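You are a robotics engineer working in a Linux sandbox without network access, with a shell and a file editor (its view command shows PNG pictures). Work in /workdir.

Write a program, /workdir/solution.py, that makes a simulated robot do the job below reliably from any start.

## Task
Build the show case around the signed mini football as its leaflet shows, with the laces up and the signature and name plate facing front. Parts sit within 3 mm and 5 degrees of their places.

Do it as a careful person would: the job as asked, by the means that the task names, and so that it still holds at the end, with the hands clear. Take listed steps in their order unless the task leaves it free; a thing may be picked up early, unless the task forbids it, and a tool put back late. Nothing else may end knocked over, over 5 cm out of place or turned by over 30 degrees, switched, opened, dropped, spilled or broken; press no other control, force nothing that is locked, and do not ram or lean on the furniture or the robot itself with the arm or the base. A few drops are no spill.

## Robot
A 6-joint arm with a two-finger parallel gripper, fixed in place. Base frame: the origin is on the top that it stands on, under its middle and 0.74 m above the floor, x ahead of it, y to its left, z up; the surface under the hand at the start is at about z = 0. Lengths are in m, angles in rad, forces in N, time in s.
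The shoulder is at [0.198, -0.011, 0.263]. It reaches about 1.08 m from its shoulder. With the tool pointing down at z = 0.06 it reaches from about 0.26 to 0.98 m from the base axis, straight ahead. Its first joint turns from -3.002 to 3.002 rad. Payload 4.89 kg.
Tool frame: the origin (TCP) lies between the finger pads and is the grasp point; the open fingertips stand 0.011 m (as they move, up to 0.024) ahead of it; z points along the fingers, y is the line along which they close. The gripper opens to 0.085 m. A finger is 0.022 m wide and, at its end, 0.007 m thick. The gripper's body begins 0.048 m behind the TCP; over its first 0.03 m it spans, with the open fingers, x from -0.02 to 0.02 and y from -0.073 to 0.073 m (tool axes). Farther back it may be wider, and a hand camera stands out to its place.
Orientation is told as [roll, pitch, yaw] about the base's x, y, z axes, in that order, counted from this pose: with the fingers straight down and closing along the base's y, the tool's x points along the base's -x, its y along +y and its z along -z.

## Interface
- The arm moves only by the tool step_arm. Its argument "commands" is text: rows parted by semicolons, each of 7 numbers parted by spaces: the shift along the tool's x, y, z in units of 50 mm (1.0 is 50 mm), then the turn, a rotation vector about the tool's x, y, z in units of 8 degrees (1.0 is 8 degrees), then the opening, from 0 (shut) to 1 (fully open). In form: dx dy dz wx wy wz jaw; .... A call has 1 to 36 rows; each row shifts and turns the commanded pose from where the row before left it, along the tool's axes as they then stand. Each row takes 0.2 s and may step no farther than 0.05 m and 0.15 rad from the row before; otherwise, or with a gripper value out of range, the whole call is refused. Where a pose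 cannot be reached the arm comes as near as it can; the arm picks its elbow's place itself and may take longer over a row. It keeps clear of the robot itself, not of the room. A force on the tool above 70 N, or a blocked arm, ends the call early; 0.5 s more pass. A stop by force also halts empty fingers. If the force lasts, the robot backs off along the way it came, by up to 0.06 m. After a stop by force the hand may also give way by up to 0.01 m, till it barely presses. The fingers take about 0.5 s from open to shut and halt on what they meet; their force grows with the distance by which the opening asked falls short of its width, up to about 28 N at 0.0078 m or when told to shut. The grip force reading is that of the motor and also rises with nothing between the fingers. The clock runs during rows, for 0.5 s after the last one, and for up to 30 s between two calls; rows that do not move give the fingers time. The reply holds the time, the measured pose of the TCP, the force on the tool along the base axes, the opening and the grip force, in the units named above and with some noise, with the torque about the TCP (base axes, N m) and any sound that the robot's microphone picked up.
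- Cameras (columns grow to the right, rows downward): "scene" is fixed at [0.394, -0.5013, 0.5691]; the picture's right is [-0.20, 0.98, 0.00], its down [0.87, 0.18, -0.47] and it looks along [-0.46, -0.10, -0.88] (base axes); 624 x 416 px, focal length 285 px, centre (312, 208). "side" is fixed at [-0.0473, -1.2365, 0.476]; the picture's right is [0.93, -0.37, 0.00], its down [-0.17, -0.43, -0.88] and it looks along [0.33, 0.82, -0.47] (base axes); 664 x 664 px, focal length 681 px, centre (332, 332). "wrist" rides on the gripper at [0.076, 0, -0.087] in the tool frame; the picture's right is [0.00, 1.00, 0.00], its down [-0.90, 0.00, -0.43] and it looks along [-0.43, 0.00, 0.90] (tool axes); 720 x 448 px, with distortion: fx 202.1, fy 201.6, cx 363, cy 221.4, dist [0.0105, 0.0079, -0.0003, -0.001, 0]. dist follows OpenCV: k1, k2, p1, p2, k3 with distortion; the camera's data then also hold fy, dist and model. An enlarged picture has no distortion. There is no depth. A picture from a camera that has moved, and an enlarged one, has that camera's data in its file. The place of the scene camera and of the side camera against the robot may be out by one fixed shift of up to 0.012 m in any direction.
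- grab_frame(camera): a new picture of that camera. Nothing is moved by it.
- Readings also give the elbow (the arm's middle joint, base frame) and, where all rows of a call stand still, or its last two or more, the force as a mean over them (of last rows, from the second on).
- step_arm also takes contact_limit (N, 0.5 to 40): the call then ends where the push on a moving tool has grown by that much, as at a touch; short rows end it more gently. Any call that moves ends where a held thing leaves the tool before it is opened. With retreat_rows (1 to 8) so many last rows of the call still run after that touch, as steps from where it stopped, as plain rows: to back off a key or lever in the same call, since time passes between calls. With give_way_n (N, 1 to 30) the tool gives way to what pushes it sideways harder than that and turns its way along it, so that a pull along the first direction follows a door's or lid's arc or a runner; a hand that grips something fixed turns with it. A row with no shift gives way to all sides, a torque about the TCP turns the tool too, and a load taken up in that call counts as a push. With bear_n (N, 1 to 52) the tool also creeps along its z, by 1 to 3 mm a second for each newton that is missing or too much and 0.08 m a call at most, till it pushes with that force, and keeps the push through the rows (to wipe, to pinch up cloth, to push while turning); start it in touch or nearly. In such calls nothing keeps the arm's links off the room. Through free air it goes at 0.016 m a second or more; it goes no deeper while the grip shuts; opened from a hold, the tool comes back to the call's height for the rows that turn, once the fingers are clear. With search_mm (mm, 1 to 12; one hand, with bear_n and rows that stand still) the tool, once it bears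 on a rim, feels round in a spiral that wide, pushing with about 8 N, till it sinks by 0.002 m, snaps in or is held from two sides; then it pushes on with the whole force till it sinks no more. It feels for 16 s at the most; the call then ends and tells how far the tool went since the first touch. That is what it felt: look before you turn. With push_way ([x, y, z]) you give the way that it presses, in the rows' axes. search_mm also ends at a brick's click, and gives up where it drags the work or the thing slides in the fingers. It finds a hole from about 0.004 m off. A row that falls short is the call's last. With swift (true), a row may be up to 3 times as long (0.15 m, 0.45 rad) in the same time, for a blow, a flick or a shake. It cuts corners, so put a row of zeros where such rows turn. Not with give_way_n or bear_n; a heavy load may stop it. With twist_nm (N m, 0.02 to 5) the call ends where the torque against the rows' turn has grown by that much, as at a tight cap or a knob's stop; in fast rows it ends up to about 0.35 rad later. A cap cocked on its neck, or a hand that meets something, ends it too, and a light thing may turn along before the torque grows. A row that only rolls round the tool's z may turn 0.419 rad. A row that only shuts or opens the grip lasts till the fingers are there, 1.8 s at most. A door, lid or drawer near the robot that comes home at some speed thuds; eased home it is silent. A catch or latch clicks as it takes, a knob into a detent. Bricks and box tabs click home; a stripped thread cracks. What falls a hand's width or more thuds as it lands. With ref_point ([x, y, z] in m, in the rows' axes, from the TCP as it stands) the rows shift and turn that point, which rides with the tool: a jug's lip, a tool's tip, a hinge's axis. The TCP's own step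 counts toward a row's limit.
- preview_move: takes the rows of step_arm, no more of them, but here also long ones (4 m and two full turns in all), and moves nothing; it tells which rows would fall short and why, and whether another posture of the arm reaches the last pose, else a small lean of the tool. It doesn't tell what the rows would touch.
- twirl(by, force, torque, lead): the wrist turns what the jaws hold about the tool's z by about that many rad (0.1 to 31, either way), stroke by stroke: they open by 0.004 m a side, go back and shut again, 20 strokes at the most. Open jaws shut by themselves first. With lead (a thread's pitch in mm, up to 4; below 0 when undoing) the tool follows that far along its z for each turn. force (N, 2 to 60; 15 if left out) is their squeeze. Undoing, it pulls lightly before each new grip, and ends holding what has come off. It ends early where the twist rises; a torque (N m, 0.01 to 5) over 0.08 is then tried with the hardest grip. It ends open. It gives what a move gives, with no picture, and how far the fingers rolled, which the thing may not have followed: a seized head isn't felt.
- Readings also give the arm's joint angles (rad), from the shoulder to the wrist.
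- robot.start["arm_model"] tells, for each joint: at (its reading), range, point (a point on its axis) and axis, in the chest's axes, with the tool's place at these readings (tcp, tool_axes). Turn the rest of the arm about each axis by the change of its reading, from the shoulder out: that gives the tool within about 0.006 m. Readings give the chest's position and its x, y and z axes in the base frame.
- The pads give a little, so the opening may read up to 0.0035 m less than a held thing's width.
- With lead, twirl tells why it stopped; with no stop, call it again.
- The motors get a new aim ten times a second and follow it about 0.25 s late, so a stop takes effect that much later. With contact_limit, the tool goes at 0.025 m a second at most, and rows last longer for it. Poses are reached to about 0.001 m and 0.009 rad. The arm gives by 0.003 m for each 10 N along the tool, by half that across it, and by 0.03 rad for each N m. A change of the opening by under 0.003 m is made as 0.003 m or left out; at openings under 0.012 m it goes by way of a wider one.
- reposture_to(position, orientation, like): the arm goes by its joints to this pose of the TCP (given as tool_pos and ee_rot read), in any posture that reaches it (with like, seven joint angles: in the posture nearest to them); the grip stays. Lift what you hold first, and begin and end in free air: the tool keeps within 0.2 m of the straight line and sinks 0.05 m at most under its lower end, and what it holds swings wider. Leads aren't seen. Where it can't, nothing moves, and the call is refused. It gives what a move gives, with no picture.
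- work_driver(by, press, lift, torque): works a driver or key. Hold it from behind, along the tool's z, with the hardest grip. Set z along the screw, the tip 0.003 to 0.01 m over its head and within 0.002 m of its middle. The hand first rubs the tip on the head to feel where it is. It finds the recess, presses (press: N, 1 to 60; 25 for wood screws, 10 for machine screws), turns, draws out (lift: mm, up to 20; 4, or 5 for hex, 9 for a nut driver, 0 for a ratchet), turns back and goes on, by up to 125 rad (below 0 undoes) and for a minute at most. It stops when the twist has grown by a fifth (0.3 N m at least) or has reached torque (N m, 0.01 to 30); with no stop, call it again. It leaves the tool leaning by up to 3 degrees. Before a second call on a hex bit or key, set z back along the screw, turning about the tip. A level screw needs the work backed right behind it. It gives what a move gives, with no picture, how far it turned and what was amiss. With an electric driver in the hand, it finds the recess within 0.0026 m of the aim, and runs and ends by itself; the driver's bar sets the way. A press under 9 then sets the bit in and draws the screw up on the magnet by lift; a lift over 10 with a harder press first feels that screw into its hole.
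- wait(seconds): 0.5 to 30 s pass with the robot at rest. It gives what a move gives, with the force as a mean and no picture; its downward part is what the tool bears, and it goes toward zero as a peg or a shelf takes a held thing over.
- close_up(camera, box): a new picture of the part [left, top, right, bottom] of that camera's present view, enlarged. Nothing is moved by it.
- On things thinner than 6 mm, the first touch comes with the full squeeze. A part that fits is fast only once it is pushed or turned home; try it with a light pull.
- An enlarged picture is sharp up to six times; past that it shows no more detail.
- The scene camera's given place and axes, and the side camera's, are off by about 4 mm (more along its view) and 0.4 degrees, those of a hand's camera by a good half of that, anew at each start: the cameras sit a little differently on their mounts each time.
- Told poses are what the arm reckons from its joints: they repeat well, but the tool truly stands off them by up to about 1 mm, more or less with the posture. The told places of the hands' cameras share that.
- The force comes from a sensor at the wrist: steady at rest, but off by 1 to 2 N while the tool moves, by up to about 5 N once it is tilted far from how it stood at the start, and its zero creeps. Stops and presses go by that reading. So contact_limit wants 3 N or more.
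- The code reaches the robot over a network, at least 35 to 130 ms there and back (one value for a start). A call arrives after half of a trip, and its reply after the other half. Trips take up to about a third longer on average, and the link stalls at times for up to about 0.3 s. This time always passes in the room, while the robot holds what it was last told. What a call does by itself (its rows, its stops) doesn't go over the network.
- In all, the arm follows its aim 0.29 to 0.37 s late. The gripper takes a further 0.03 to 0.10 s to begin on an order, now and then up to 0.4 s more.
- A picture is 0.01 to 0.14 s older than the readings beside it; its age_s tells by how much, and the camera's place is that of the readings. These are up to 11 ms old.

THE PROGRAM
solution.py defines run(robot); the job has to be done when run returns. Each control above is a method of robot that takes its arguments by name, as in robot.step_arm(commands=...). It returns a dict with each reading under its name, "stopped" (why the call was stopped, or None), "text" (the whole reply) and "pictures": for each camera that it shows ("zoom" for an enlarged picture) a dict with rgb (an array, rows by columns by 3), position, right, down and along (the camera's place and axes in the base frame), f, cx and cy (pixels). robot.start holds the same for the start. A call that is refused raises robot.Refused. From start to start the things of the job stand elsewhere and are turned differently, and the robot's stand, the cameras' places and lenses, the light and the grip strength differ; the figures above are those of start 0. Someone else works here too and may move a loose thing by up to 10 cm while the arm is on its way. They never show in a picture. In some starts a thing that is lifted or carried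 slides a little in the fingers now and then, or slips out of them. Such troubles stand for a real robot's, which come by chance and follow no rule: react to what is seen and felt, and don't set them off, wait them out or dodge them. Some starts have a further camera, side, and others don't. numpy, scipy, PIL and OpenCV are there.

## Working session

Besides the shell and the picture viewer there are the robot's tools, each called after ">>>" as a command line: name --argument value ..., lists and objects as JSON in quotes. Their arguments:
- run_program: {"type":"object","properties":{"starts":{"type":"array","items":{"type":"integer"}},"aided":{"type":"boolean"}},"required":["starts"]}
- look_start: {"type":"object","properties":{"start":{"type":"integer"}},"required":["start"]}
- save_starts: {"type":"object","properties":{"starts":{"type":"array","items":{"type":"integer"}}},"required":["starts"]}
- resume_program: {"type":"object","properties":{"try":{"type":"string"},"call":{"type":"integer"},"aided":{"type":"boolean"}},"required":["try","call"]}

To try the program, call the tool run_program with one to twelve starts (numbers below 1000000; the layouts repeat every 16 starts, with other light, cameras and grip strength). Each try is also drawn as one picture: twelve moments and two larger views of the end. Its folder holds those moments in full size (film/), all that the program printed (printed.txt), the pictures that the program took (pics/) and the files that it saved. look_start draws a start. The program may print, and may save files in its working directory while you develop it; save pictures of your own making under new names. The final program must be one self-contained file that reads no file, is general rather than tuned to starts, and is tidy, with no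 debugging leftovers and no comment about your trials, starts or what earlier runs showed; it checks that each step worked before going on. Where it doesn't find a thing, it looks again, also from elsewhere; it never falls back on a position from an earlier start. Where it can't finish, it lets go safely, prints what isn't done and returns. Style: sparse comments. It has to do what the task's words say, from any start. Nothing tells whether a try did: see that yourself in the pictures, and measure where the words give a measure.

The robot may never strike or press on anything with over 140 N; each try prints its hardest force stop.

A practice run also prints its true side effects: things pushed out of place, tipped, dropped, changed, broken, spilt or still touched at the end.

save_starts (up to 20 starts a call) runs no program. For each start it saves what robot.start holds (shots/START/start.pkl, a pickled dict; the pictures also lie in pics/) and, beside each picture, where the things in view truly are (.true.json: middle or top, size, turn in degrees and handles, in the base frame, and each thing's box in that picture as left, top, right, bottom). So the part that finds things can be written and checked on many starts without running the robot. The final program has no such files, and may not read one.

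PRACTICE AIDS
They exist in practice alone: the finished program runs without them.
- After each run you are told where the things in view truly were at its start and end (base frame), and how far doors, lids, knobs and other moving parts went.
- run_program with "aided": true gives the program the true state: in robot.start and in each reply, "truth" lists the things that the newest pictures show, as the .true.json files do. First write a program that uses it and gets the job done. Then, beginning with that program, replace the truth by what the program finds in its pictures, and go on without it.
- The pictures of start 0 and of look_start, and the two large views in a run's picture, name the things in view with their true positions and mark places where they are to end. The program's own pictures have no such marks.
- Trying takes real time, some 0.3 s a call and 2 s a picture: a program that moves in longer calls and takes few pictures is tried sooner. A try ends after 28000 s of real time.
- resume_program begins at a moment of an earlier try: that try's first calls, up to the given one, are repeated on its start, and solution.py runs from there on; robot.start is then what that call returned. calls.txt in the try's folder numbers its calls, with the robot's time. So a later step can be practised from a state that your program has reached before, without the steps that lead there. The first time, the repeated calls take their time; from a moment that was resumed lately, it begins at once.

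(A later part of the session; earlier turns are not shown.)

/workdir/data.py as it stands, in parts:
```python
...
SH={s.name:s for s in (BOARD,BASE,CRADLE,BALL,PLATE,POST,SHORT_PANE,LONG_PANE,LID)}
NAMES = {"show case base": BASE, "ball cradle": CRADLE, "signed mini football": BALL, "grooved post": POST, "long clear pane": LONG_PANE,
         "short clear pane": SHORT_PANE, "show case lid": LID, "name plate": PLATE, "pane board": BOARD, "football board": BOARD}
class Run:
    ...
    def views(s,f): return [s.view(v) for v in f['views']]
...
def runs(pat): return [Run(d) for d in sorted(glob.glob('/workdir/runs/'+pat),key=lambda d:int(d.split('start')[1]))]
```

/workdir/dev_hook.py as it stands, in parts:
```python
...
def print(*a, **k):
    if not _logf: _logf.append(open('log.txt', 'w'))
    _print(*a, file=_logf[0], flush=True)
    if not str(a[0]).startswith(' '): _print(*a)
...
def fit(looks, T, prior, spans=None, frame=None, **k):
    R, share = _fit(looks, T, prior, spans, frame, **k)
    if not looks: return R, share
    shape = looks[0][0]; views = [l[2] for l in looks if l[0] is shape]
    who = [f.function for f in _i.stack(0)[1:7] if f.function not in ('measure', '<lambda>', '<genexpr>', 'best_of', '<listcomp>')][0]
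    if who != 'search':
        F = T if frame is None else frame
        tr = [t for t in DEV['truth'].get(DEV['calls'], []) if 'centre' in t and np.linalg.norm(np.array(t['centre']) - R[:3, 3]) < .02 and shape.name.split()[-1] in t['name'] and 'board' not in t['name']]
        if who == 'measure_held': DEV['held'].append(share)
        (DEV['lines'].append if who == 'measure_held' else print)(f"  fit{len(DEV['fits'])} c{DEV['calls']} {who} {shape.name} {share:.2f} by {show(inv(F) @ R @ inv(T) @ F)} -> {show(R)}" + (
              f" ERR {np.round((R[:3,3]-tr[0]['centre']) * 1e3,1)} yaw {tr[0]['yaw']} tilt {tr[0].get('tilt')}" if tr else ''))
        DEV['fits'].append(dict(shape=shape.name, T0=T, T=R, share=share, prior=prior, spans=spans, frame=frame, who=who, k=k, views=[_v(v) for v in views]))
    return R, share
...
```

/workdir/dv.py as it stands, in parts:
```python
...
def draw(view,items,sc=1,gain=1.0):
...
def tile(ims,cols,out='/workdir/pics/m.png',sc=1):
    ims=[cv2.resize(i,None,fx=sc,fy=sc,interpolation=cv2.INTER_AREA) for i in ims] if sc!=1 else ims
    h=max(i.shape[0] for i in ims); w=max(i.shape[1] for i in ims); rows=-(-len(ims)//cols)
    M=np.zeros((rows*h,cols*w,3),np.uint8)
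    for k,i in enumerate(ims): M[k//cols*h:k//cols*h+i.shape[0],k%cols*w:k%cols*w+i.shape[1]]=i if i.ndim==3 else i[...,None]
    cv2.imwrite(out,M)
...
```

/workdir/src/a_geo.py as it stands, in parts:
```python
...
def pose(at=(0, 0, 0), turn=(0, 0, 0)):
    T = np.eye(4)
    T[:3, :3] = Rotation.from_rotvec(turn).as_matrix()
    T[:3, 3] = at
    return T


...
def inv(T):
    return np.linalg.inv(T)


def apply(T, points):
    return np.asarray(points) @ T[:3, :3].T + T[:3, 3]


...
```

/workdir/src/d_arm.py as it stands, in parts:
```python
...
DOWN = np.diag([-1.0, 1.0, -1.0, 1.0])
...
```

>>> run_program --starts '[0,3,4,5,7,8,9,10,11,12]' --aided true

```text
start 0: the program ran to its end; ended at 765 s after 656 calls; force stops 0; side effects: none; picture: runs/018_start0/film.png
truly, at the start (base frame, m): show case base middle [0.204, -0.512, 0.011], turned -91.0 degrees; ball cradle middle [0.234, -0.335, 0.017], turned -105.0 degrees; signed mini football middle [0.367, -0.329, 0.035], turned -90.0 degrees; grooved post middle [0.225, -0.785, 0.054], turned -90.0 degrees; grooved post middle [0.225, -0.847, 0.054], turned -90.0 degrees; grooved post middle [0.325, -0.785, 0.054], turned -90.0 degrees; grooved post middle [0.325, -0.847, 0.054], turned -90.0 degrees; long clear pane middle [0.364, -0.683, 0.046], turned -90.0 degrees; short clear pane middle [0.19, -0.683, 0.046], turned -90.0 degrees; short clear pane middle [0.306, -0.683, 0.046], turned -90.0 degrees; long clear pane middle [0.248, -0.683, 0.046], turned -90.0 degrees; show case lid middle [0.243, -0.203, 0.025], turned -90.0 degrees; name plate middle [0.365, -0.194, 0.022], turned -90.0 degrees; pane board middle [0.275, -0.745, 0.012], turned -90.0 degrees; leaflet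 middle [0.55, -0.51, 0.133], turned -95.0 degrees
truly, at the end (base frame, m): show case base middle [0.204, -0.512, 0.011], turned -91.0 degrees; ball cradle middle [0.214, -0.512, 0.025], turned -91.0 degrees; signed mini football middle [0.214, -0.512, 0.054], turned -91.0 degrees; grooved post middle [0.17, -0.45, 0.053], turned -91.0 degrees; grooved post middle [0.168, -0.573, 0.053], turned -91.0 degrees; grooved post middle [0.259, -0.451, 0.053], turned -91.0 degrees; grooved post middle [0.258, -0.575, 0.053], turned -91.0 degrees; long clear pane middle [0.169, -0.512, 0.059], turned -91.0 degrees; short clear pane middle [0.215, -0.451, 0.059], turned -1.0 degrees; short clear pane middle [0.213, -0.574, 0.059], turned 179.0 degrees; long clear pane middle [0.258, -0.513, 0.059], turned -90.0 degrees; show case lid middle [0.214, -0.513, 0.105], turned -91.0 degrees; name plate middle [0.144, -0.511, 0.027], turned -91.0 degrees; pane board middle [0.276, -0.745, 0.012], turned -90.0 degrees; football board middle [0.295, -0.254, 0.009], turned -90.0 degrees; leaflet middle [0.55, -0.51, 0.133], turned -95.0 degrees
the show case is built

start 3: the program ran to its end; ended at 802 s after 600 calls; force stops 0; side effects: none; picture: runs/018_start3/film.png
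truly, at the start (base frame, m): show case base middle [0.309, -0.408, 0.011], turned 166.0 degrees; ball cradle middle [0.225, -0.257, 0.017], turned -85.0 degrees; signed mini football middle [0.356, -0.23, 0.035], turned -85.0 degrees; grooved post middle [0.225, -0.685, 0.054], turned -90.0 degrees; grooved post middle [0.225, -0.747, 0.054], turned -90.0 degrees; grooved post middle [0.325, -0.685, 0.054], turned -90.0 degrees; grooved post middle [0.325, -0.747, 0.054], turned -90.0 degrees; long clear pane middle [0.364, -0.583, 0.046], turned -90.0 degrees; short clear pane middle [0.19, -0.583, 0.046], turned -90.0 degrees; short clear pane middle [0.306, -0.583, 0.046], turned -90.0 degrees; long clear pane middle [0.248, -0.583, 0.046], turned -90.0 degrees; show case lid middle [0.222, -0.113, 0.025], turned -85.0 degrees; name plate middle [0.343, -0.095, 0.022], turned -85.0 degrees
truly, at the end (base frame, m): show case base middle [0.309, -0.408, 0.011], turned 166.0 degrees; ball cradle middle [0.306, -0.418, 0.025], turned -14.0 degrees; signed mini football middle [0.306, -0.418, 0.054], turned 166.0 degrees; grooved post middle [0.356, -0.477, 0.053], turned -105.0 degrees; grooved post middle [0.235, -0.446, 0.053], turned -104.0 degrees; grooved post middle [0.378, -0.39, 0.053], turned -103.0 degrees; grooved post middle [0.257, -0.359, 0.053], turned -104.0 degrees; long clear pane middle [0.296, -0.461, 0.059], turned -14.0 degrees; short clear pane middle [0.246, -0.401, 0.059], turned -104.0 degrees; short clear pane middle [0.367, -0.434, 0.059], turned -104.0 degrees; long clear pane middle [0.318, -0.375, 0.059], turned -14.0 degrees; show case lid middle [0.306, -0.418, 0.105], turned -14.0 degrees; name plate middle [0.323, -0.35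, 0.027], turned 166.0 degrees; leaflet middle [0.547, -0.432, 0.133], turned -99.0 degrees; pane board middle [0.275, -0.645, 0.012], turned -90.0 degrees; football board middle [0.278, -0.161, 0.009], turned -85.0 degrees
trying again: the cradle is not where it was
trying again: the arm did not get there (stopped in row 13: the held thing left the tool; the commanded pose is now the measured one)
the show case is built

start 4: the program ran to its end; ended at 452 s after 439 calls; force stops 0; side effects: none; picture: runs/018_start4/film.png
truly, at the start (base frame, m): show case base middle [0.233, -0.518, 0.011], turned -90.0 degrees; ball cradle middle [0.088, -0.641, 0.008], turned 32.0 degrees; signed mini football middle [0.378, -0.329, 0.035], turned -79.0 degrees; grooved post middle [0.225, -0.785, 0.054], turned -90.0 degrees; grooved post middle [0.225, -0.847, 0.054], turned -90.0 degrees; grooved post middle [0.325, -0.785, 0.054], turned -90.0 degrees; grooved post middle [0.325, -0.847, 0.054], turned -90.0 degrees; long clear pane middle [0.364, -0.683, 0.046], turned -90.0 degrees; short clear pane middle [0.19, -0.683, 0.046], turned -90.0 degrees; short clear pane middle [0.306, -0.683, 0.046], turned -90.0 degrees; long clear pane middle [0.248, -0.683, 0.046], turned -90.0 degrees; show case lid middle [0.233, -0.227, 0.025], turned -79.0 degrees; name plate middle [0.351, -0.197, 0.022], turned -79.0 degrees; football board middle [0.293, -0.269, 0.009], turned -79.0 degrees; leaflet middle [0.571, -0.513, 0.133], turned -90.0 degrees; yellow towel middle [0.404, 0.025, 0.023], its own corners [[0.306, -0.022, 0.003], [0.431, 0.007, 0.003], [0.474, 0.111, 0.003], [0.266, 0.035, 0.003]], 26% lying open
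truly, at the end (base frame, m): show case base middle [0.233, -0.518, 0.011], turned -90.0 degrees; ball cradle middle [0.243, -0.518, 0.025], turned 90.0 degrees; signed mini football middle [0.244, -0.519, 0.054], turned -90.0 degrees; grooved post middle [0.198, -0.457, 0.053], turned -90.0 degrees; grooved post middle [0.199, -0.58, 0.053], turned -90.0 degrees; grooved post middle [0.288, -0.456, 0.053], turned -90.0 degrees; grooved post middle [0.288, -0.58, 0.053], turned -90.0 degrees; long clear pane middle [0.364, -0.683, 0.046], turned -90.0 degrees; short clear pane middle [0.19, -0.683, 0.046], turned -90.0 degrees; short clear pane middle [0.306, -0.683, 0.046], turned -90.0 degrees; long clear pane middle [0.248, -0.683, 0.046], turned -90.0 degrees; show case lid middle [0.233, -0.227, 0.025], turned -79.0 degrees; name plate middle [0.173, -0.519, 0.027], turned -90.0 degrees; pane board middle [0.275, -0.745, 0.012], turned -90.0 degrees; football board middle [0.293, -0.269, 0.009], turned -79.0 degrees; leaflet middle [0.571, -0.513, 0.133], turned -90.0 degrees
trying again: the arm did not get there (stopped in row 12: the held thing left the tool; the commanded pose is now the measured one)
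trying again: the post is not where it was
trying again: the post is not where it was
trying again: the post is not where it was
trying again: the post is not where it was
stopped: the post failed too often; not built in: post, short pane, short pane, long pane, long pane, lid

start 5: the program ran to its end; ended at 738 s after 663 calls; force stops 0; side effects: none; picture: runs/018_start5/film.png
truly, at the start (base frame, m): show case base middle [0.195, -0.508, 0.011], turned -91.0 degrees; ball cradle middle [0.203, -0.339, 0.017], turned 15.0 degrees; signed mini football middle [0.368, -0.33, 0.035], turned -88.0 degrees; grooved post middle [0.226, -0.782, 0.054], turned -90.0 degrees; grooved post middle [0.226, -0.844, 0.054], turned -90.0 degrees; grooved post middle [0.326, -0.781, 0.054], turned -90.0 degrees; grooved post middle [0.326, -0.843, 0.054], turned -90.0 degrees; long clear pane middle [0.364, -0.679, 0.046], turned -90.0 degrees; short clear pane middle [0.19, -0.68, 0.046], turned -90.0 degrees; short clear pane middle [0.306, -0.679, 0.046], turned -90.0 degrees; long clear pane middle [0.248, -0.68, 0.046], turned -90.0 degrees; show case lid middle [0.241, -0.207, 0.025], turned -88.0 degrees; name plate middle [0.362, -0.195, 0.022], turned -88.0 degrees; football board middle [0.294, -0.257, 0.009], turned -88.0 degrees; leaflet middle [0.533, -0.52, 0.133], turned -88.0 degrees; yellow towel middle [0.404, 0.025, 0.023], its own corners [[0.306, -0.022, 0.003], [0.431, 0.007, 0.003], [0.474, 0.111, 0.003], [0.266, 0.035, 0.003]], 26% lying open
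truly, at the end (base frame, m): show case base middle [0.195, -0.508, 0.011], turned -91.0 degrees; ball cradle middle [0.204, -0.508, 0.025], turned 89.0 degrees; signed mini football middle [0.204, -0.508, 0.054], turned -91.0 degrees; grooved post middle [0.161, -0.445, 0.053], turned -91.0 degrees; grooved post middle [0.159, -0.569, 0.053], turned -92.0 degrees; grooved post middle [0.251, -0.447, 0.053], turned -92.0 degrees; grooved post middle [0.248, -0.571, 0.053], turned -92.0 degrees; long clear pane middle [0.16, -0.507, 0.059], turned -91.0 degrees; short clear pane middle [0.205, -0.446, 0.059], turned -1.0 degrees; short clear pane middle [0.203, -0.57, 0.059], turned 179.0 degrees; long clear pane middle [0.25, -0.508, 0.059], turned -91.0 degrees; show case lid middle [0.205, -0.508, 0.105], turned -91.0 degrees; name plate middle [0.134, -0.507, 0.027], turned -91.0 degrees; pane board middle [0.275, -0.742, 0.012], turned -90.0 degrees; leaflet middle [0.533, -0.52, 0.133], turned -88.0 degrees; football board middle [0.294, -0.257, 0.009], turned -88.0 degrees
the show case is built

start 7: the program ran to its end; ended at 814 s after 652 calls; force stops 0; side effects: none; picture: runs/018_start7/film.png
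truly, at the start (base frame, m): show case base middle [0.264, -0.412, 0.011], turned -9.0 degrees; ball cradle middle [0.051, -0.53, 0.008], turned 160.0 degrees; signed mini football middle [0.363, -0.218, 0.035], turned -83.0 degrees; grooved post middle [0.225, -0.685, 0.054], turned -90.0 degrees; grooved post middle [0.225, -0.747, 0.054], turned -90.0 degrees; grooved post middle [0.325, -0.685, 0.054], turned -90.0 degrees; grooved post middle [0.325, -0.747, 0.054], turned -90.0 degrees; long clear pane middle [0.364, -0.583, 0.046], turned -90.0 degrees; short clear pane middle [0.19, -0.583, 0.046], turned -90.0 degrees; short clear pane middle [0.306, -0.583, 0.046], turned -90.0 degrees; long clear pane middle [0.248, -0.583, 0.046], turned -90.0 degrees; show case lid middle [0.225, -0.107, 0.025], turned -83.0 degrees; name plate middle [0.345, -0.084, 0.022], turned -83.0 degrees; leaflet middle [0.531, -0.357, 0.133], turned -89.0 degrees; football board middle [0.283, -0.152, 0.009], turned -83.0 degrees
truly, at the end (base frame, m): show case base middle [0.264, -0.412, 0.011], turned -9.0 degrees; ball cradle middle [0.266, -0.402, 0.025], turned 171.0 degrees; signed mini football middle [0.266, -0.402, 0.054], turned -9.0 degrees; grooved post middle [0.198, -0.436, 0.053], turned -99.0 degrees; grooved post middle [0.32, -0.457, 0.053], turned -99.0 degrees; grooved post middle [0.212, -0.348, 0.053], turned -99.0 degrees; grooved post middle [0.334, -0.368, 0.053], turned -99.0 degrees; long clear pane middle [0.259, -0.446, 0.059], turned -9.0 degrees; short clear pane middle [0.327, -0.413, 0.059], turned -99.0 degrees; short clear pane middle [0.204, -0.392, 0.059], turned -99.0 degrees; long clear pane middle [0.273, -0.358, 0.059], turned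 -9.0 degrees; show case lid middle [0.265, -0.401, 0.105], turned -9.0 degrees; name plate middle [0.254, -0.472, 0.027], turned -9.0 degrees; leaflet middle [0.531, -0.357, 0.133], turned -89.0 degrees; football board middle [0.282, -0.152, 0.009], turned -83.0 degrees; pane board middle [0.275, -0.645, 0.012], turned -90.0 degrees
the show case is built

start 8: the program ran to its end; ended at 745 s after 689 calls; force stops 0; side effects: none; picture: runs/018_start8/film.png
truly, at the start (base frame, m): show case base middle [0.285, -0.522, 0.011], turned 0.0 degrees; ball cradle middle [0.141, -0.483, 0.008], turned 103.0 degrees; signed mini football middle [0.339, -0.372, 0.035], turned -98.0 degrees; grooved post middle [0.225, -0.785, 0.054], turned -90.0 degrees; grooved post middle [0.225, -0.847, 0.054], turned -90.0 degrees; grooved post middle [0.325, -0.785, 0.054], turned -90.0 degrees; grooved post middle [0.325, -0.847, 0.054], turned -90.0 degrees; long clear pane middle [0.364, -0.683, 0.046], turned -90.0 degrees; short clear pane middle [0.19, -0.683, 0.046], turned -90.0 degrees; short clear pane middle [0.306, -0.683, 0.046], turned -90.0 degrees; long clear pane middle [0.248, -0.683, 0.046], turned -90.0 degrees; show case lid middle [0.235, -0.228, 0.025], turned -98.0 degrees; name plate middle [0.357, -0.238, 0.022], turned -98.0 degrees; football board middle [0.279, -0.287, 0.009], turned -98.0 degrees; leaflet middle [0.542, -0.453, 0.133], turned -92.0 degrees; yellow towel middle [0.404, 0.025, 0.023], its own corners [[0.306, -0.022, 0.003], [0.431, 0.007, 0.003], [0.474, 0.111, 0.003], [0.266, 0.035, 0.003]], 26% lying open
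truly, at the end (base frame, m): show case base middle [0.285, -0.522, 0.011], turned 0.0 degrees; ball cradle middle [0.285, -0.513, 0.025], turned 179.0 degrees; signed mini football middle [0.284, -0.512, 0.054], turned 0.0 degrees; grooved post middle [0.224, -0.467, 0.053], turned -90.0 degrees; grooved post middle [0.348, -0.468, 0.053], turned -91.0 degrees; grooved post middle [0.223, -0.557, 0.053], turned -89.0 degrees; grooved post middle [0.347, -0.558, 0.053], turned -91.0 degrees; long clear pane middle [0.285, -0.557, 0.059], turned 179.0 degrees; short clear pane middle [0.348, -0.513, 0.059], turned -90.0 degrees; short clear pane middle [0.223, -0.512, 0.059], turned -91.0 degrees; long clear pane middle [0.286, -0.467, 0.059], turned 0.0 degrees; show case lid middle [0.285, -0.512, 0.105], turned 179.0 degrees; name plate middle [0.284, -0.582, 0.027], turned -1.0 degrees; leaflet middle [0.542, -0.453, 0.133], turned -92.0 degrees; pane board middle [0.275, -0.745, 0.012], turned -90.0 degrees; football board middle [0.279, -0.287, 0.009], turned -98.0 degrees
the show case is built

start 9: the program ran to its end; ended at 881 s after 804 calls; force stops 0; side effects: none; picture: runs/018_start9/film.png
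truly, at the start (base frame, m): show case base middle [0.324, -0.506, 0.011], turned 84.0 degrees; ball cradle middle [0.149, -0.35, 0.013], turned 173.0 degrees; signed mini football middle [0.355, -0.337, 0.035], turned -87.0 degrees; grooved post middle [0.227, -0.79, 0.054], turned -87.0 degrees; grooved post middle [0.229, -0.852, 0.054], turned -87.0 degrees; grooved post middle [0.326, -0.785, 0.054], turned -87.0 degrees; grooved post middle [0.329, -0.847, 0.054], turned -87.0 degrees; long clear pane middle [0.36, -0.682, 0.046], turned -87.0 degrees; short clear pane middle [0.186, -0.69, 0.046], turned -87.0 degrees; short clear pane middle [0.302, -0.684, 0.046], turned -87.0 degrees; long clear pane middle [0.244, -0.687, 0.046], turned -87.0 degrees; show case lid middle [0.224, -0.216, 0.025], turned -87.0 degrees; name plate middle [0.346, -0.202, 0.022], turned -87.0 degrees; football board middle [0.279, -0.266, 0.009], turned -87.0 degrees; leaflet middle [0.573, -0.447, 0.133], turned -90.0 degrees
truly, at the end (base frame, m): show case base middle [0.324, -0.506, 0.011], turned 84.0 degrees; ball cradle middle [0.315, -0.505, 0.025], turned 84.0 degrees; signed mini football middle [0.314, -0.504, 0.054], turned 84.0 degrees; grooved post middle [0.264, -0.562, 0.053], turned -96.0 degrees; grooved post middle [0.276, -0.439, 0.053], turned -97.0 degrees; grooved post middle [0.353, -0.571, 0.053], turned -96.0 degrees; grooved post middle [0.365, -0.448, 0.053], turned -95.0 degrees; long clear pane middle [0.27, -0.501, 0.059], turned -96.0 degrees; short clear pane middle [0.321, -0.444, 0.059], turned -6.0 degrees; short clear pane middle [0.309, -0.567, 0.059], turned -6.0 degrees; long clear pane middle [0.36, -0.51, 0.059], turned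 -95.0 degrees; show case lid middle [0.314, -0.505, 0.105], turned -95.0 degrees; name plate middle [0.384, -0.511, 0.027], turned 84.0 degrees; leaflet middle [0.573, -0.447, 0.133], turned -90.0 degrees; pane board middle [0.275, -0.748, 0.012], turned -87.0 degrees; football board middle [0.28, -0.265, 0.009], turned -87.0 degrees
the show case is built

start 10: the program ran to its end; ended at 745 s after 632 calls; force stops 0; side effects: none; picture: runs/018_start10/film.png
truly, at the start (base frame, m): show case base middle [0.239, -0.458, 0.011], turned -92.0 degrees; ball cradle middle [0.172, -0.304, 0.017], turned -22.0 degrees; signed mini football middle [0.36, -0.287, 0.035], turned -94.0 degrees; grooved post middle [0.225, -0.735, 0.054], turned -90.0 degrees; grooved post middle [0.225, -0.797, 0.054], turned -90.0 degrees; grooved post middle [0.325, -0.735, 0.054], turned -90.0 degrees; grooved post middle [0.325, -0.797, 0.054], turned -90.0 degrees; long clear pane middle [0.364, -0.633, 0.046], turned -90.0 degrees; short clear pane middle [0.19, -0.633, 0.046], turned -90.0 degrees; short clear pane middle [0.306, -0.633, 0.046], turned -90.0 degrees; long clear pane middle [0.248, -0.633, 0.046], turned -90.0 degrees; show case lid middle [0.244, -0.152, 0.025], turned -94.0 degrees; name plate middle [0.367, -0.152, 0.022], turned -94.0 degrees; leaflet middle [0.565, -0.476, 0.133], turned -95.0 degrees; football board middle [0.293, -0.207, 0.009], turned -94.0 degrees; pane board middle [0.275, -0.695, 0.012], turned -90.0 degrees
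truly, at the end (base frame, m): show case base middle [0.239, -0.458, 0.011], turned -92.0 degrees; ball cradle middle [0.249, -0.458, 0.025], turned -92.0 degrees; signed mini football middle [0.249, -0.457, 0.054], turned -92.0 degrees; grooved post middle [0.207, -0.394, 0.053], turned -92.0 degrees; grooved post middle [0.202, -0.519, 0.053], turned -92.0 degrees; grooved post middle [0.297, -0.398, 0.053], turned -92.0 degrees; grooved post middle [0.292, -0.522, 0.053], turned -92.0 degrees; long clear pane middle [0.204, -0.456, 0.059], turned -92.0 degrees; short clear pane middle [0.251, -0.396, 0.059], turned -2.0 degrees; short clear pane middle [0.247, -0.52, 0.059], turned -2.0 degrees; long clear pane middle [0.294, -0.46, 0.059], turned -92.0 degrees; show case lid middle [0.249, -0.458, 0.105], turned -92.0 degrees; name plate middle [0.179, -0.456, 0.027], turned -92.0 degrees; pane board middle [0.276, -0.695, 0.012], turned -90.0 degrees; leaflet middle [0.565, -0.476, 0.133], turned -95.0 degrees; football board middle [0.293, -0.207, 0.009], turned -94.0 degrees
the show case is built

start 11: the program ran to its end; ended at 767 s after 688 calls; force stops 0; side effects: none; picture: runs/018_start11/film.png
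truly, at the start (base frame, m): show case base middle [0.238, -0.488, 0.011], turned -90.0 degrees; ball cradle middle [0.245, -0.355, 0.017], turned 59.0 degrees; signed mini football middle [0.347, -0.33, 0.035], turned -90.0 degrees; grooved post middle [0.225, -0.785, 0.054], turned -90.0 degrees; grooved post middle [0.225, -0.847, 0.054], turned -90.0 degrees; grooved post middle [0.325, -0.785, 0.054], turned -90.0 degrees; grooved post middle [0.325, -0.847, 0.054], turned -90.0 degrees; long clear pane middle [0.364, -0.683, 0.046], turned -90.0 degrees; short clear pane middle [0.19, -0.683, 0.046], turned -90.0 degrees; short clear pane middle [0.306, -0.683, 0.046], turned -90.0 degrees; long clear pane middle [0.248, -0.683, 0.046], turned -90.0 degrees; show case lid middle [0.223, -0.203, 0.025], turned -90.0 degrees; name plate middle [0.345, -0.195, 0.022], turned -90.0 degrees; football board middle [0.275, -0.255, 0.009], turned -90.0 degrees; pane board middle [0.275, -0.745, 0.012], turned -90.0 degrees
truly, at the end (base frame, m): show case base middle [0.238, -0.488, 0.011], turned -90.0 degrees; ball cradle middle [0.248, -0.488, 0.025], turned 90.0 degrees; signed mini football middle [0.248, -0.489, 0.054], turned -90.0 degrees; grooved post middle [0.203, -0.427, 0.053], turned -90.0 degrees; grooved post middle [0.204, -0.55, 0.053], turned -90.0 degrees; grooved post middle [0.293, -0.426, 0.053], turned -89.0 degrees; grooved post middle [0.293, -0.55, 0.053], turned -89.0 degrees; long clear pane middle [0.203, -0.489, 0.059], turned -90.0 degrees; short clear pane middle [0.247, -0.427, 0.059], turned -180.0 degrees; short clear pane middle [0.248, -0.55, 0.059], turned -180.0 degrees; long clear pane middle [0.293, -0.488, 0.059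], turned -90.0 degrees; show case lid middle [0.247, -0.488, 0.105], turned -89.0 degrees; name plate middle [0.178, -0.489, 0.027], turned -90.0 degrees; football board middle [0.275, -0.255, 0.009], turned -90.0 degrees; pane board middle [0.275, -0.745, 0.012], turned -90.0 degrees; leaflet middle [0.563, -0.434, 0.133], turned -96.0 degrees
the show case is built

start 12: the program ran to its end; ended at 769 s after 635 calls; force stops 0; side effects: none; picture: runs/018_start12/film.png
truly, at the start (base frame, m): show case base middle [0.2, -0.447, 0.011], turned 101.0 degrees; ball cradle middle [0.198, -0.308, 0.017], turned -10.0 degrees; signed mini football middle [0.369, -0.267, 0.035], turned -85.0 degrees; grooved post middle [0.225, -0.735, 0.054], turned -90.0 degrees; grooved post middle [0.225, -0.797, 0.054], turned -90.0 degrees; grooved post middle [0.325, -0.735, 0.054], turned -90.0 degrees; grooved post middle [0.325, -0.797, 0.054], turned -90.0 degrees; long clear pane middle [0.363, -0.633, 0.046], turned -90.0 degrees; short clear pane middle [0.189, -0.633, 0.046], turned -90.0 degrees; short clear pane middle [0.305, -0.633, 0.046], turned -90.0 degrees; long clear pane middle [0.247, -0.633, 0.046], turned -90.0 degrees; show case lid middle [0.234, -0.152, 0.025], turned -85.0 degrees; name plate middle [0.355, -0.133, 0.022], turned -85.0 degrees; pane board middle [0.275, -0.695, 0.012], turned -90.0 degrees; leaflet middle [0.569, -0.38, 0.133], turned -93.0 degrees
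truly, at the end (base frame, m): show case base middle [0.2, -0.447, 0.011], turned 101.0 degrees; ball cradle middle [0.191, -0.449, 0.025], turned -79.0 degrees; signed mini football middle [0.191, -0.449, 0.054], turned 101.0 degrees; grooved post middle [0.246, -0.501, 0.053], turned -79.0 degrees; grooved post middle [0.223, -0.38, 0.053], turned -78.0 degrees; grooved post middle [0.159, -0.519, 0.053], turned -79.0 degrees; grooved post middle [0.135, -0.397, 0.053], turned -79.0 degrees; long clear pane middle [0.235, -0.44, 0.059], turned -79.0 degrees; short clear pane middle [0.202, -0.51, 0.059], turned -169.0 degrees; short clear pane middle [0.178, -0.389, 0.059], turned -169.0 degrees; long clear pane middle [0.147, -0.457, 0.059], turned -79.0 degrees; show case lid middle [0.191, -0.449, 0.105], turned -79.0 degrees; name plate middle [0.26, -0.436, 0.027], turned 101.0 degrees; pane board middle [0.275, -0.695, 0.012], turned -90.0 degrees; football board middle [0.29, -0.199, 0.009], turned -85.0 degrees; leaflet middle [0.569, -0.38, 0.133], turned -93.0 degrees
trying again: the arm did not get there (stopped in row 8: the held thing left the tool; the commanded pose is now the measured one)
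the show case is built
```

```bash
cd /workdir; cp solution.py v5_dev.py; python3 sm.py '018_*'; ./lg 018_start4 | grep -A12 STOP | head -30;  ./lg 018_start3 | grep -B3 -A6 "STOP\|not where" | head -40; ./lg 018_start12 | grep -B3 -A6 "STOP" | head -12
```

```text
018_start0 654 n=12 worst lid 1.8mm 0deg tilt 0 
     crad(3). foot. plat. post. post. post. post. sp. sp(-3).(7) lp(5). lp(6). lid.
018_start3 598 n=12 worst lid 1.8mm 0deg tilt 0 
    <the cradle is not where it was> crad. foot. plat. post. post. post. post. sp. sp(22). lp(9). lp. lid[OUT z136] lid.
018_start4 437 n=12 worst lid 301.5mm 11deg tilt 0 FAIL 
     crad. foot. plat. post. post. post. post[OUT z145]<the post is not where it was><the post is not where it was><the post is not where it was><the post is not where it was> !!stopped: the post failed too often; not built in: post, shor
018_start5 661 n=12 worst lid 1.6mm 0deg tilt 0 
     crad. foot. plat. post. post. post. post. sp(3). sp. lp(11). lp(15). lid.
018_start7 650 n=12 worst name plate 0.6mm 0deg tilt 8 FAIL 
     crad. foot. plat(9). post. post.... post. post. sp(21). sp. lp(2). lp. lid(1/-2d).
018_start8 687 n=12 worst lid 1.6mm 1deg tilt 0 
     crad. foot. plat(3). post(-4/2d).(5). post. post. post..(-1/-2d).. sp. sp. lp(6). lp. lid.
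018_start9 802 n=12 worst lid 1.6mm 1deg tilt 0 
     crad(4). foot. plat. post. post. post(9)....... post. sp. sp(-2).(18) lp(8). lp(7). lid.
018_start10 630 n=12 worst lid 1.6mm 0deg tilt 0 
     crad. foot. plat. post. post. post. post. sp. sp. lp(4). lp(9). lid.
018_start11 686 n=12 worst lid 1.8mm 1deg tilt 0 
     crad. foot. plat. post. post. post. post. sp. sp. lp(8). lp(4). lid.
018_start12 633 n=12 worst name plate 0.9mm 0deg tilt 5 
     crad. foot. plat. post. post. post. post. sp. sp. lp(5). lp(4). lid[OUT z103] lid.
 STOP 380 stopped in row 12: the held thing left the tool; the commanded pose is now the measured one [1.5, -0.1, 0.3] [0.2858, -0.5801, 0.1448]
 TEXT 380 stopped in row 12: the held thing left the tool; the commanded pose is now the measured one
trying again: the arm did not get there (stopped in row 12: the held thing left the tool; the commanded pose is now the measured one)
 grip c381 10.0 -> 10.0 0.0 [1.3 -0.3 0.8] tool [285.8 -580.1 144.8] [-0.1 12.2 -179.8] t 382.9
 search9 c388 long pane [(0.74, 368, -685), (0.52, 249, -683), (0.21, 368, -739), (0.1, 249, -733), (0.06, 190, -666), (0.06, 306, -666), (0.04, 307, -735)]
 search10 c388 short pane [(0.45, 305, -683), (0.43, 368, -668), (0.36, 190, -683), (0.25, 368, -705), (0.22, 249, -678), (0.12, 249, -735)]
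 search11 c388 post [(0.62, 288, -580), (0.34, 235, -605), (0.3, 217, -605), (0.3, 273, -600), (0.27, 200, -605), (0.25, 253, -605), (0.23, 397, -730)]
 fit65 c394 inspect post 0.30 by [5.5 5.4 -0.4] [-0. -0.3 0.2] -> [240.4 -599.2 53.1] [-0. -0.3 0.4]
trying again: the post is not where it was
 search12 c400 long pane [(0.43, 248, -683), (0.11, 309, -701), (0.09, 364, -683), (0.07, 191, -700), (0.04, 248, -760)]
 search13 c400 short pane [(0.67, 309, -684), (0.5, 191, -682), (0.37, 364, -666), (0.21, 248, -685), (0.07, 248, -643)]
 search14 c400 post [(0.52, 288, -581), (0.36, 265, -603), (0.33, 224, -607), (0.33, 283, -607), (0.33, 240, -607), (0.3, 204, -603), (0.27, 193, -603)]
 fit66 c406 inspect post 0.27 by [5. 6. 2.] [-0. -0.6 0.6] -> [228.6 -601.2 55.5] [-0. -0.6 -0.8]
 search8 c34 name plate [(0.48, 342, -96), (0.39, 255, -606), (0.33, 197, -595), (0.17, 432, 115), (0.14, 413, 70), (0.12, 347, 50), (0.09, 473, 122)]
 fit6 c45 inspect cradle 0.97 by [0.8 -0.4 5. ] [-0.3 0. -0.1] -> [223.9 -257.6 18. ] [-0.3 0. 94.5] ERR [-1.1 -0.6 1. ] yaw -85.0 tilt 0
 fit7 c48 take cradle 0.00 by [-1. -0.9 -0. ] [0. 0. 0.1] -> [224.9 -258.5 18. ] [-0.3 0. 94.6]
trying again: the cradle is not where it was
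 search9 c54 cradle [(0.94, 246, -237), (0.1, 248, -263), (0.1, 244, -212), (0.04, 275, -234), (0.03, 218, -239)]
 search10 c54 football [(0.47, 354, -230), (0.04, 324, -428), (0.02, 335, -238)]
 search11 c54 lid [(0.38, 220, -113), (0.27, 90, -91), (0.12, 95, -151), (0.11, 334, -129), (0.06, 222, -259), (0.03, 325, -233), (0.01, 53, -280)]
 search12 c54 name plate [(0.38, 342, -96), (0.06, 387, -231), (0.05, 227, -91), (0.03, 213, -86)]
 fit8 c60 inspect cradle 0.97 by [-0. -0.2 4.6] [-0.3 0.1 -0. ] -> [246.1 -236.5 17.6] [-0.3 0.1 94.4] ERR [-1.9 -0.5 0.6] yaw -86.0 tilt 0
 fit9 c63 take cradle 0.88 by [0.2 -0.6 -0.4] [0.1 0.3 0.2] -> [246.6 -236.3 17.2] [-0.1 0.4 94.6] ERR [-1.4 -0.3 0.2] yaw -86.0 tilt 0
--
 fit116 c545 inspect lid 0.63 by [-0.6 -0. 0.9] [-0.4 -0.2 0.1] -> [220.5 -113.8 25.9] [-0.4 -0.2 94.7] ERR [-1.5 -0.8 0.9] yaw -85.0 tilt 0
 fit117 c548 take lid 0.67 by [0.2 -0.7 -1.4] [0.5 -0. -0.2] -> [221.2 -113.6 24.6] [0.1 -0.3 94.5] ERR [-0.8 -0.6 -0.4] yaw -85.0 tilt 0
 grip c550 0.0 -> 23.6 35.7 [0.7 0.6 1.5] tool [230.2 -112.7 50.3] [0.1 24.4 4.9] t 729.1
 STOP 551 stopped in row 13: the held thing left the tool; the commanded pose is now the measured one [0.2, 0.5, 1.0] [0.2585, -0.1105, 0.1361]
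 TEXT 551 stopped in row 13: the held thing left the tool; the commanded pose is now the measured one
trying again: the arm did not get there (stopped in row 13: the held thing left the tool; the commanded pose is now the measured one)
 grip c552 10.0 -> 9.9 0.1 [0.3 0.4 0.7] tool [258.5 -110.4 136.1] [0.1 24.4 4.9] t 733.5
 search13 c559 lid [(0.38, 243, -113), (0.07, 275, 36), (0.07, 121, -159), (0.06, 374, -142), (0.04, 146, 53), (0.04, 120, -96), (0.01, 421, 64)]
 fit118 c565 inspect lid 0.79 by [0.1 -0.3 0.1] [0.2 0.2 -0. ] -> [243.1 -112.8 25.1] [0.2 0.2 95.1] ERR [-0.9 -0.8 0.1] yaw -85.0 tilt 0
 fit119 c568 take lid 0.65 by [-0.1 -0.5 -0.1] [0.2 0. 0.1] -> [243.6 -112.9 25. ] [0.4 0.2 95.2] ERR [-0.4 -0.9 -0. ] yaw -85.0 tilt 0
 fit114 c582 inspect lid 0.82 by [-0. 0.4 0.3] [-0.6 -0.3 0.1] -> [233.3 -151.9 25.3] [-0.6 -0.3 95.3] ERR [-0.7 0.1 0.3] yaw -85.0 tilt 0
 fit115 c585 take lid 0.65 by [-0.4 -0.2 -0.4] [0.5 -0.1 -0. ] -> [233.6 -152.2 24.9] [-0.1 -0.4 95.2] ERR [-0.4 -0.2 -0.1] yaw -85.0 tilt 0
 grip c587 0.0 -> 23.6 25.1 [0.8 -0.8 0.3] tool [242.7 -152.1 51.6] [0.2 24.2 5.3] t 703.0
 STOP 588 stopped in row 8: the held thing left the tool; the commanded pose is now the measured one [-0.3, -0.1, 0.0] [0.2556, -0.1514, 0.1029]
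 TEXT 588 stopped in row 8: the held thing left the tool; the commanded pose is now the measured one
trying again: the arm did not get there (stopped in row 8: the held thing left the tool; the commanded pose is now the measured one)
 grip c589 10.0 -> 10.0 0.0 [-0.2 -0.3 0. ] tool [255.5 -151.3 102.8] [0.2 24.2 5.3] t 706.4
 search9 c596 lid [(0.4, 238, -153), (0.07, 137, -141), (0.07, 149, 15), (0.06, 364, -123), (0.04, 293, 25), (0.02, 343, -320), (0.02, 380, 22)]
 fit116 c602 inspect lid 0.80 by [0.1 0.2 0.2] [-0.1 -0.1 -0.1] -> [237.7 -152.9 25.2] [-0.1 -0.1 96. ] ERR [-0.3 0.1 0.2] yaw -84.0 tilt 0
 fit117 c605 take lid 0.75 by [-0.6 -0.3 -0.4] [0.5 0.1 0.1] -> [238. -153.4 24.8] [0.3 0. 96. ] ERR [0. -0.4 -0.2] yaw -84.0 tilt 0
```

```bash
cd /workdir; for s in 0 3 5 7 8 9 10; do ./lg 018_start$s 260 | grep "measure_held.*slid" | awk -v s=$s '{for(i=1;i<=NF;i++) if($i=="slid") v=$(i+1); if (v>1.8||v<-1.8) print s, $0}' | sed 's/measure_held //; s/->.*ERR/ERR/' ; done | cut -c1-170; python3 - <<'E'
from data import *
for r in runs('018_*'):
    last=None; out=[]
    for c in sorted(r.D['truth']):
        for t in r.D['truth'][c]:
            if t['name']=='name plate' and t.get('tilt')!=last: last=t.get('tilt'); out.append((c,last))
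    print(r.name,out,[l.split()[1] for l in open(r.d+'/log.txt') if l.startswith('  grip')][4:6])
E
```

```text
0  fit8 c50 cradle 0.97 by [0.6 1. -2.6] [-0. -0. 0.] ERR [-0.4 -1. 0.6] yaw -91.0 tilt 0 slid 2.6 [0.97 0.97]
0  fit86 c482 short pane 0.75 by [0.2 -0.5 2.6] [-0. -0. -0.] ERR [-0.3 -0. 2.5] yaw 179.0 tilt 0 slid -2.6 [0.75 0.72 0.62 0.56 0.5 ]
0  fit93 c508 short pane 0.67 by [-0. 0.1 -0.8] [-0. 0. 0.] ERR [-0.2 -0.3 -4.7] yaw 179.0 tilt 0 slid 6.8 [0.64 0.67 0.6 0.52 0.58]
0  fit101 c526 long pane 0.82 by [-0.1 -0.3 -4.9] [0. -0.2 -0. ] ERR [-0.3 -0.3 -1.5] yaw -91.0 tilt 0 slid 4.9 [0.82 0.77 0.77 0.73 0.74]
0  fit113 c573 long pane 0.70 by [0. -0. 5.8] [0.1 -0.5 0. ] ERR [-0.1 -0.6 -6.4] yaw -91.0 tilt 0 slid 6.2 [0.66 0.67 0.7 0.69 0.56]
3  fit92 c409 short pane 0.70 by [-0. 0.3 2. ] [0. -0.6 0. ] ERR [-0.5 -1.4 -1.1] yaw -104.0 tilt 1 slid 22.0 [0.6 0.68 0.7 0.7 0.7 ]
3  fit101 c457 long pane 0.79 by [-0.1 -0.6 8.9] [-0. 0.4 -0. ] ERR [0.5 -0.5 -10.4] yaw -14.0 tilt 0 slid 9.1 [0.75 0.76 0.77 0.79 0.65]
5  fit77 c431 short pane 0.76 by [0.1 0.4 3.2] [0. -0.8 -0. ] ERR [-0.1 0.3 -2.7] yaw -1.0 tilt 0 slid 2.8 [0.75 0.76 0.75 0.68 0.54]
5  fit99 c517 long pane 0.76 by [0.2 -1.3 6.6] [-0. -0.4 -0. ] ERR [-1.6 -0.1 -12.1] yaw -91.0 tilt 0 slid 11.4 [0.68 0.69 0.73 0.76 0.51]
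5  fit109 c561 long pane 0.68 by [0.1 -1.3 3.2] [-0. -0.1 0. ] ERR [-1.4 0. -15.1] yaw -91.0 tilt 0 slid 14.8 [0.63 0.64 0.63 0.68 0.55]
7  fit26 c115 name plate 0.71 by [0. 0.2 3.2] [0. 0.1 -0. ] ERR [0.2 0.5 -9.1] yaw -9.0 tilt 0 slid 8.8 [0.67 0.7 0.71]
7  fit118 c421 short pane 0.67 by [-0. 0.1 -2.8] [0. 0.3 -0. ] -> [203.5 -392.3 153.2] [0.3 0.4 81. ] slid 20.8 [0.63 0.62 0.52 0.67 0.65]
7  fit136 c518 long pane 0.82 by [-0. 0.1 3.9] [0. 0. -0.] ERR [0.1 -0. -2.7] yaw -9.0 tilt 0 slid 2.1 [0.81 0.82 0.76 0.65 0.63]
8  fit25 c116 name plate 0.61 by [0.1 -0.3 2.9] [-0. 0.3 -0. ] ERR [1. -0.5 -2.7] yaw -1.0 tilt 0 slid 3.1 [0.6 0.61 0.54]
8  fit32 c178 post 0.88 by [0.2 -0.4 3.8] [0. 2.1 -0. ] ERR [-0.4 0. 4. ] yaw -91.0 tilt 0 slid -3.9 [0.88 0.85 0.76 0.75 0.61 0.65]
8  fit40 c191 post 0.96 by [0.1 -0.1 1.3] [-0. -0. -0.] ERR [-0.1 -0.6 -0.1] yaw -91.0 tilt 2 slid 4.7 [0.88 0.96 0.89 0.78 0.77 0.69]
8  fit150 c569 long pane 0.75 by [-0. -0.4 5.7] [-0. 0.2 -0. ] ERR [0.6 0.1 -6.3] yaw 0.0 tilt 0 slid 6.3 [0.75 0.74 0.75 0.66 0.63]
9  fit8 c48 cradle 0.95 by [0. 0. -4.] [0. -0.2 -0. ] ERR [-0.1 0.3 0.4] yaw 85.0 tilt 0 slid 4.0 [0.95 0.93]
9  fit56 c329 post 0.81 by [0.1 0.1 3.3] [-0. -1.5 -0. ] ERR [-0.4 0.5 -8.8] yaw -95.0 tilt 0 slid 8.7 [0.77 0.79 0.81 0.64 0.55 0.61]
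9  fit164 c623 short pane 0.79 by [0.1 0.2 2.4] [-0. -0.1 0. ] ERR [0.5 0.4 1.5] yaw -6.0 tilt 1 slid -2.4 [0.79 0.77 0.71 0.64 0.42]
9  fit173 c648 short pane 0.65 by [-0. -0.7 -0.3] [0. 0. -0.] ERR [0.6 -0.3 -16.3] yaw -6.0 tilt 0 slid 18.3 [0.65 0.63 0.61 0.65 0.65]
9  fit181 c667 long pane 0.71 by [-0. 0.5 3.6] [0. 0.3 0. ] ERR [1.4 0. -8.5] yaw -96.0 tilt 0 slid 8.4 [0.63 0.64 0.71 0.68 0.63]
9  fit191 c713 long pane 0.81 by [0. 0.3 5.3] [0. 0.2 0. ] ERR [0.6 0.1 -7.5] yaw -95.0 tilt 0 slid 6.7 [0.74 0.77 0.81 0.8 0.53]
10  fit97 c499 long pane 0.78 by [0.1 0.3 1.9] [0. 0.3 -0.1] ERR [-0.3 0.3 -4.4] yaw -92.0 tilt 0 slid 4.1 [0.78 0.78 0.78 0.69 0.56]
10  fit108 c563 long pane 0.73 by [0. 0.2 3.2] [0. 0. -0.] ERR [0. 0. -9.7] yaw -92.0 tilt 0 slid 8.8 [0.7 0.71 0.73 0.63 0.5 ]
018_start0 [(1, 0), (112, 1), (114, 0)] ['c112', 'c140']
018_start3 [(1, 0), (140, 1), (141, 0), (142, 1), (143, 0), (144, 1), (145, 0)] ['c134', 'c162']
018_start4 [(1, 0), (131, 1), (184, 0), (185, 1), (187, 0)] ['c112', 'c131']
018_start5 [(1, 0), (137, 1), (138, 2), (192, 0), (194, 1), (199, 0)] ['c110', 'c137']
018_start7 [(1, 0), (173, 8)] ['c112', 'c141']
018_start8 [(1, 0), (114, 1), (115, 0), (118, 1), (119, 0), (142, 1), (189, 0)] ['c113', 'c141']
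018_start9 [(1, 0)] ['c116', 'c139']
018_start10 [(1, 0), (110, 1), (111, 0), (112, 1), (115, 0), (116, 1), (117, 0), (118, 1), (137, 0)] ['c110', 'c139']
018_start11 [(1, 0), (212, 1), (213, 0)] ['c135', 'c161']
018_start12 [(1, 0), (138, 1), (142, 0), (198, 4), (199, 5)] ['c137', 'c158']
```

```bash
cd /workdir; cat > sf.py <<'E'
from data import *
# sf.py run:fit ... draws the fits
ims=[]
for a in sys.argv[1:]:
    name,ks=a.split(':'); r=Run(name)
    for k in map(int,ks.split(',')):
        f=r.fits[k]
        for v in r.views(f):
            im=draw(v,[(SH[f['shape']],f['T'])],1,1.3); cv2.putText(im,f"{name} {k} {f['who']} {f['share']:.2f}",(5,18),0,.6,(0,255,255),2); ims.append(im)
tile(ims,min(3,len(ims)) if len(ims)!=4 else 2,sc=1 if len(ims)<5 else .85)
E
python3 sf.py 018_start5:106,109 017_start1:161 018_start7:24,26 018_start9:56
```

```text
(no output)
```

View /workdir/pics/m.png

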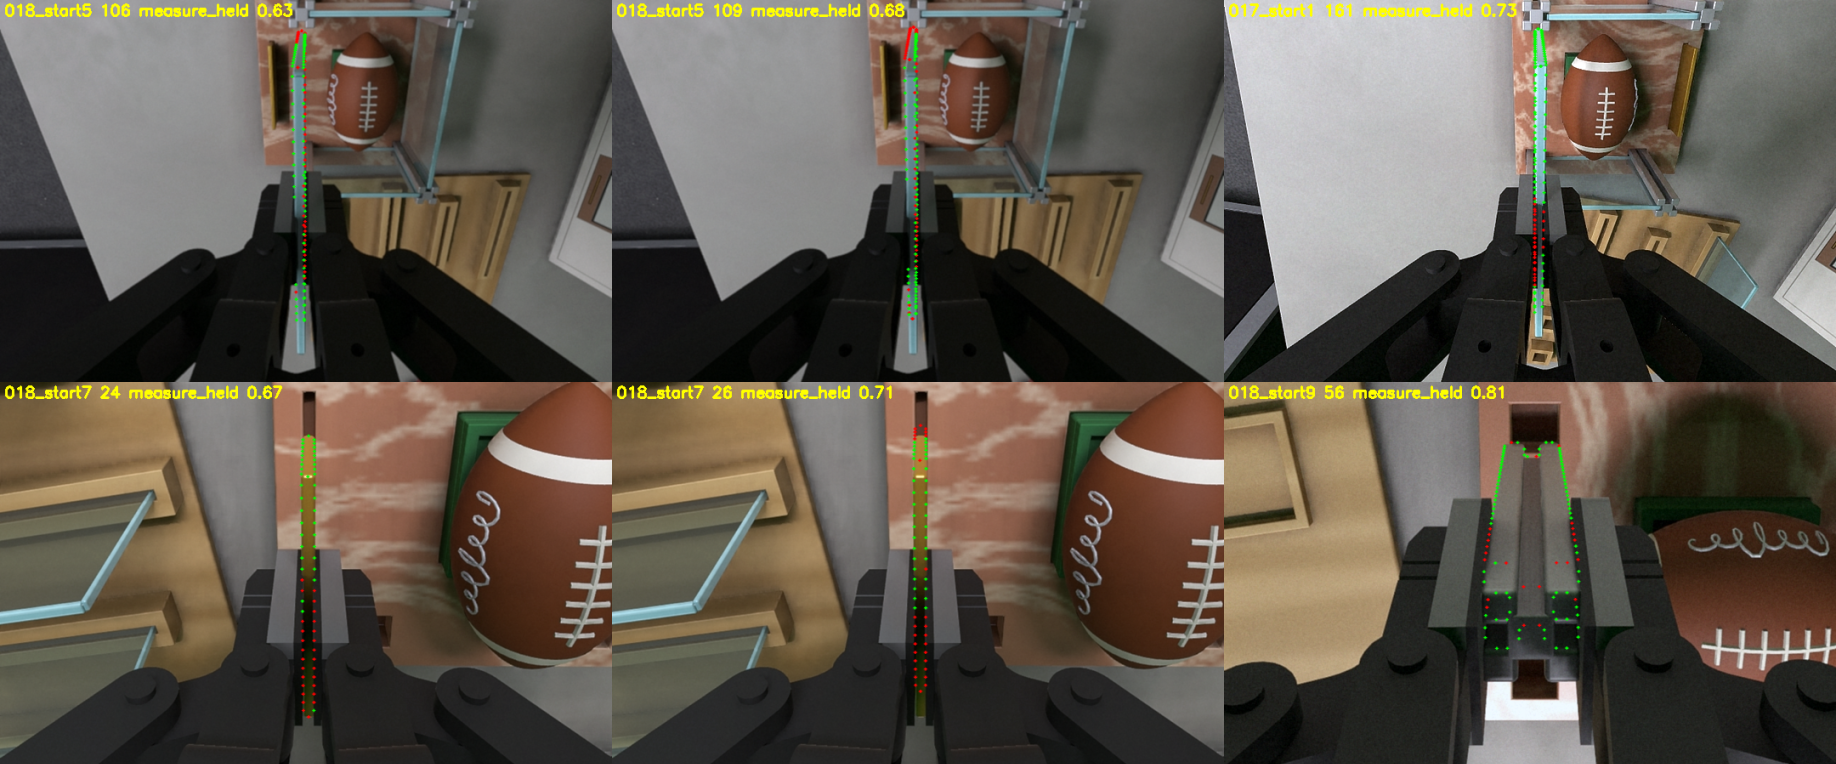

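```bash
cd /workdir; cat > slides.py <<'E'
from data import *
tot=0;ev=0
for r in runs(sys.argv[1]):
    held=None; out=[]; prev=None; tt=0
    for c,k,rep in r.D['log']:
        jaw=float(k['commands'].split()[-1]); T=pose(rep['tool_pos'],Rotation.from_euler('xyz',rep['ee_rot']).as_rotvec())@DOWN
        tr=[t for t in r.D['truth'].get(c,[]) if t['name'] in NAMES and 'board' not in t['name'] and 'base' not in t['name']]
        if jaw>0: held=None; continue
        if held is None:
            if not tr: continue
            t=min(tr,key=lambda t:math.dist(t['centre'],apply(T,(0,0,.025)))); held=(t['name'],apply(inv(T),t['centre']),c,rep['clock']); prev=rep; continue
        cand=[t for t in tr if t['name']==held[0]]
        tt+=rep['clock']-prev['clock']
        if cand:
            t=min(cand,key=lambda t:math.dist(t['centre'],apply(T,held[1]))); p=apply(inv(T),t['centre']); d=p-held[1]
            if np.linalg.norm(d)>.0022:
                out.append(f"   {held[0][-10:]} call+{c-held[2]} t+{prev['clock']-held[3]:.0f}..{rep['clock']-held[3]:.0f} d={np.round(d*1e3)} z {prev['tool_pos'][2]*1e3:.0f}->{rep['tool_pos'][2]*1e3:.0f} tilt {t.get('tilt')} {'OUT' if rep['stopped'] else ''}"); held=(held[0],p,*held[2:])
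        prev=rep
    print(r.name,'held %.0f s'%tt); print('\n'.join(out)) if out else 0
E
python3 slides.py '01[78]_*'
```

```text
017_start0 held 818 s
018_start0 held 426 s
   all cradle call+2 t+3..6 d=[0. 0. 2.] z 87->88 tilt 0 
   ooved post call+32 t+40..41 d=[1. 1. 2.] z 95->94 tilt 0 
   clear pane call+2 t+3..6 d=[-0. -0.  4.] z 148->206 tilt 0 
017_start1 held 470 s
   ooved post call+27 t+29..31 d=[ 1. -1.  2.] z 118->118 tilt 0 
017_start2 held 1483 s
   name plate call+2 t+3..11 d=[ 1. -1.  4.] z 101->84 tilt 0 
   ooved post call+11 t+15..16 d=[1. 1. 2.] z 118->117 tilt 3 
   clear pane call+1 t+0..2 d=[-2. -3. 56.] z 85->141 tilt 4 OUT
   w case lid call+1 t+0..2 d=[ 7.  1. 47.] z 53->101 tilt 0 OUT
   w case lid call+15 t+22..25 d=[-1. -1.  7.] z 390->388 tilt 12 
   w case lid call+24 t+36..39 d=[ 14. -15. 330.] z 388->389 tilt 8 OUT
   w case lid call+56 t+54..60 d=[-0.  0.  2.] z 390->94 tilt 2 
   w case lid call+2 t+3..7 d=[1. 1. 8.] z 106->161 tilt 1 
018_start3 held 423 s
   name plate call+9 t+15..16 d=[-1. -0.  2.] z 66->66 tilt 0 
   clear pane call+1 t+0..3 d=[ 1.  1. 22.] z 77->148 tilt 1 
   w case lid call+1 t+0..3 d=[-30.   0.  81.] z 50->136 tilt 0 OUT
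018_start4 held 167 s
   ooved post call+2 t+4..6 d=[-11.   1.  54.] z 181->145 tilt 1 OUT
018_start5 held 419 s
017_start6 held 548 s
   ooved post call+1 t+0..3 d=[ 0. -1. 19.] z 99->162 tilt 0 
   ooved post call+8 t+11..13 d=[3. 0. 0.] z 127->126 tilt 1 
   w case lid call+6 t+8..12 d=[-67. -71. 222.] z 164->332 tilt 31 OUT
018_start7 held 490 s
018_start8 held 429 s
018_start9 held 556 s
   all cradle call+2 t+2..8 d=[-0.  1.  4.] z 83->88 tilt 0 
018_start10 held 428 s
018_start11 held 434 s
018_start12 held 418 s
   name plate call+6 t+12..13 d=[-0. -1.  2.] z 64->65 tilt 0 
   w case lid call+1 t+0..2 d=[-13.   0.  50.] z 52->103 tilt 0 OUT
```

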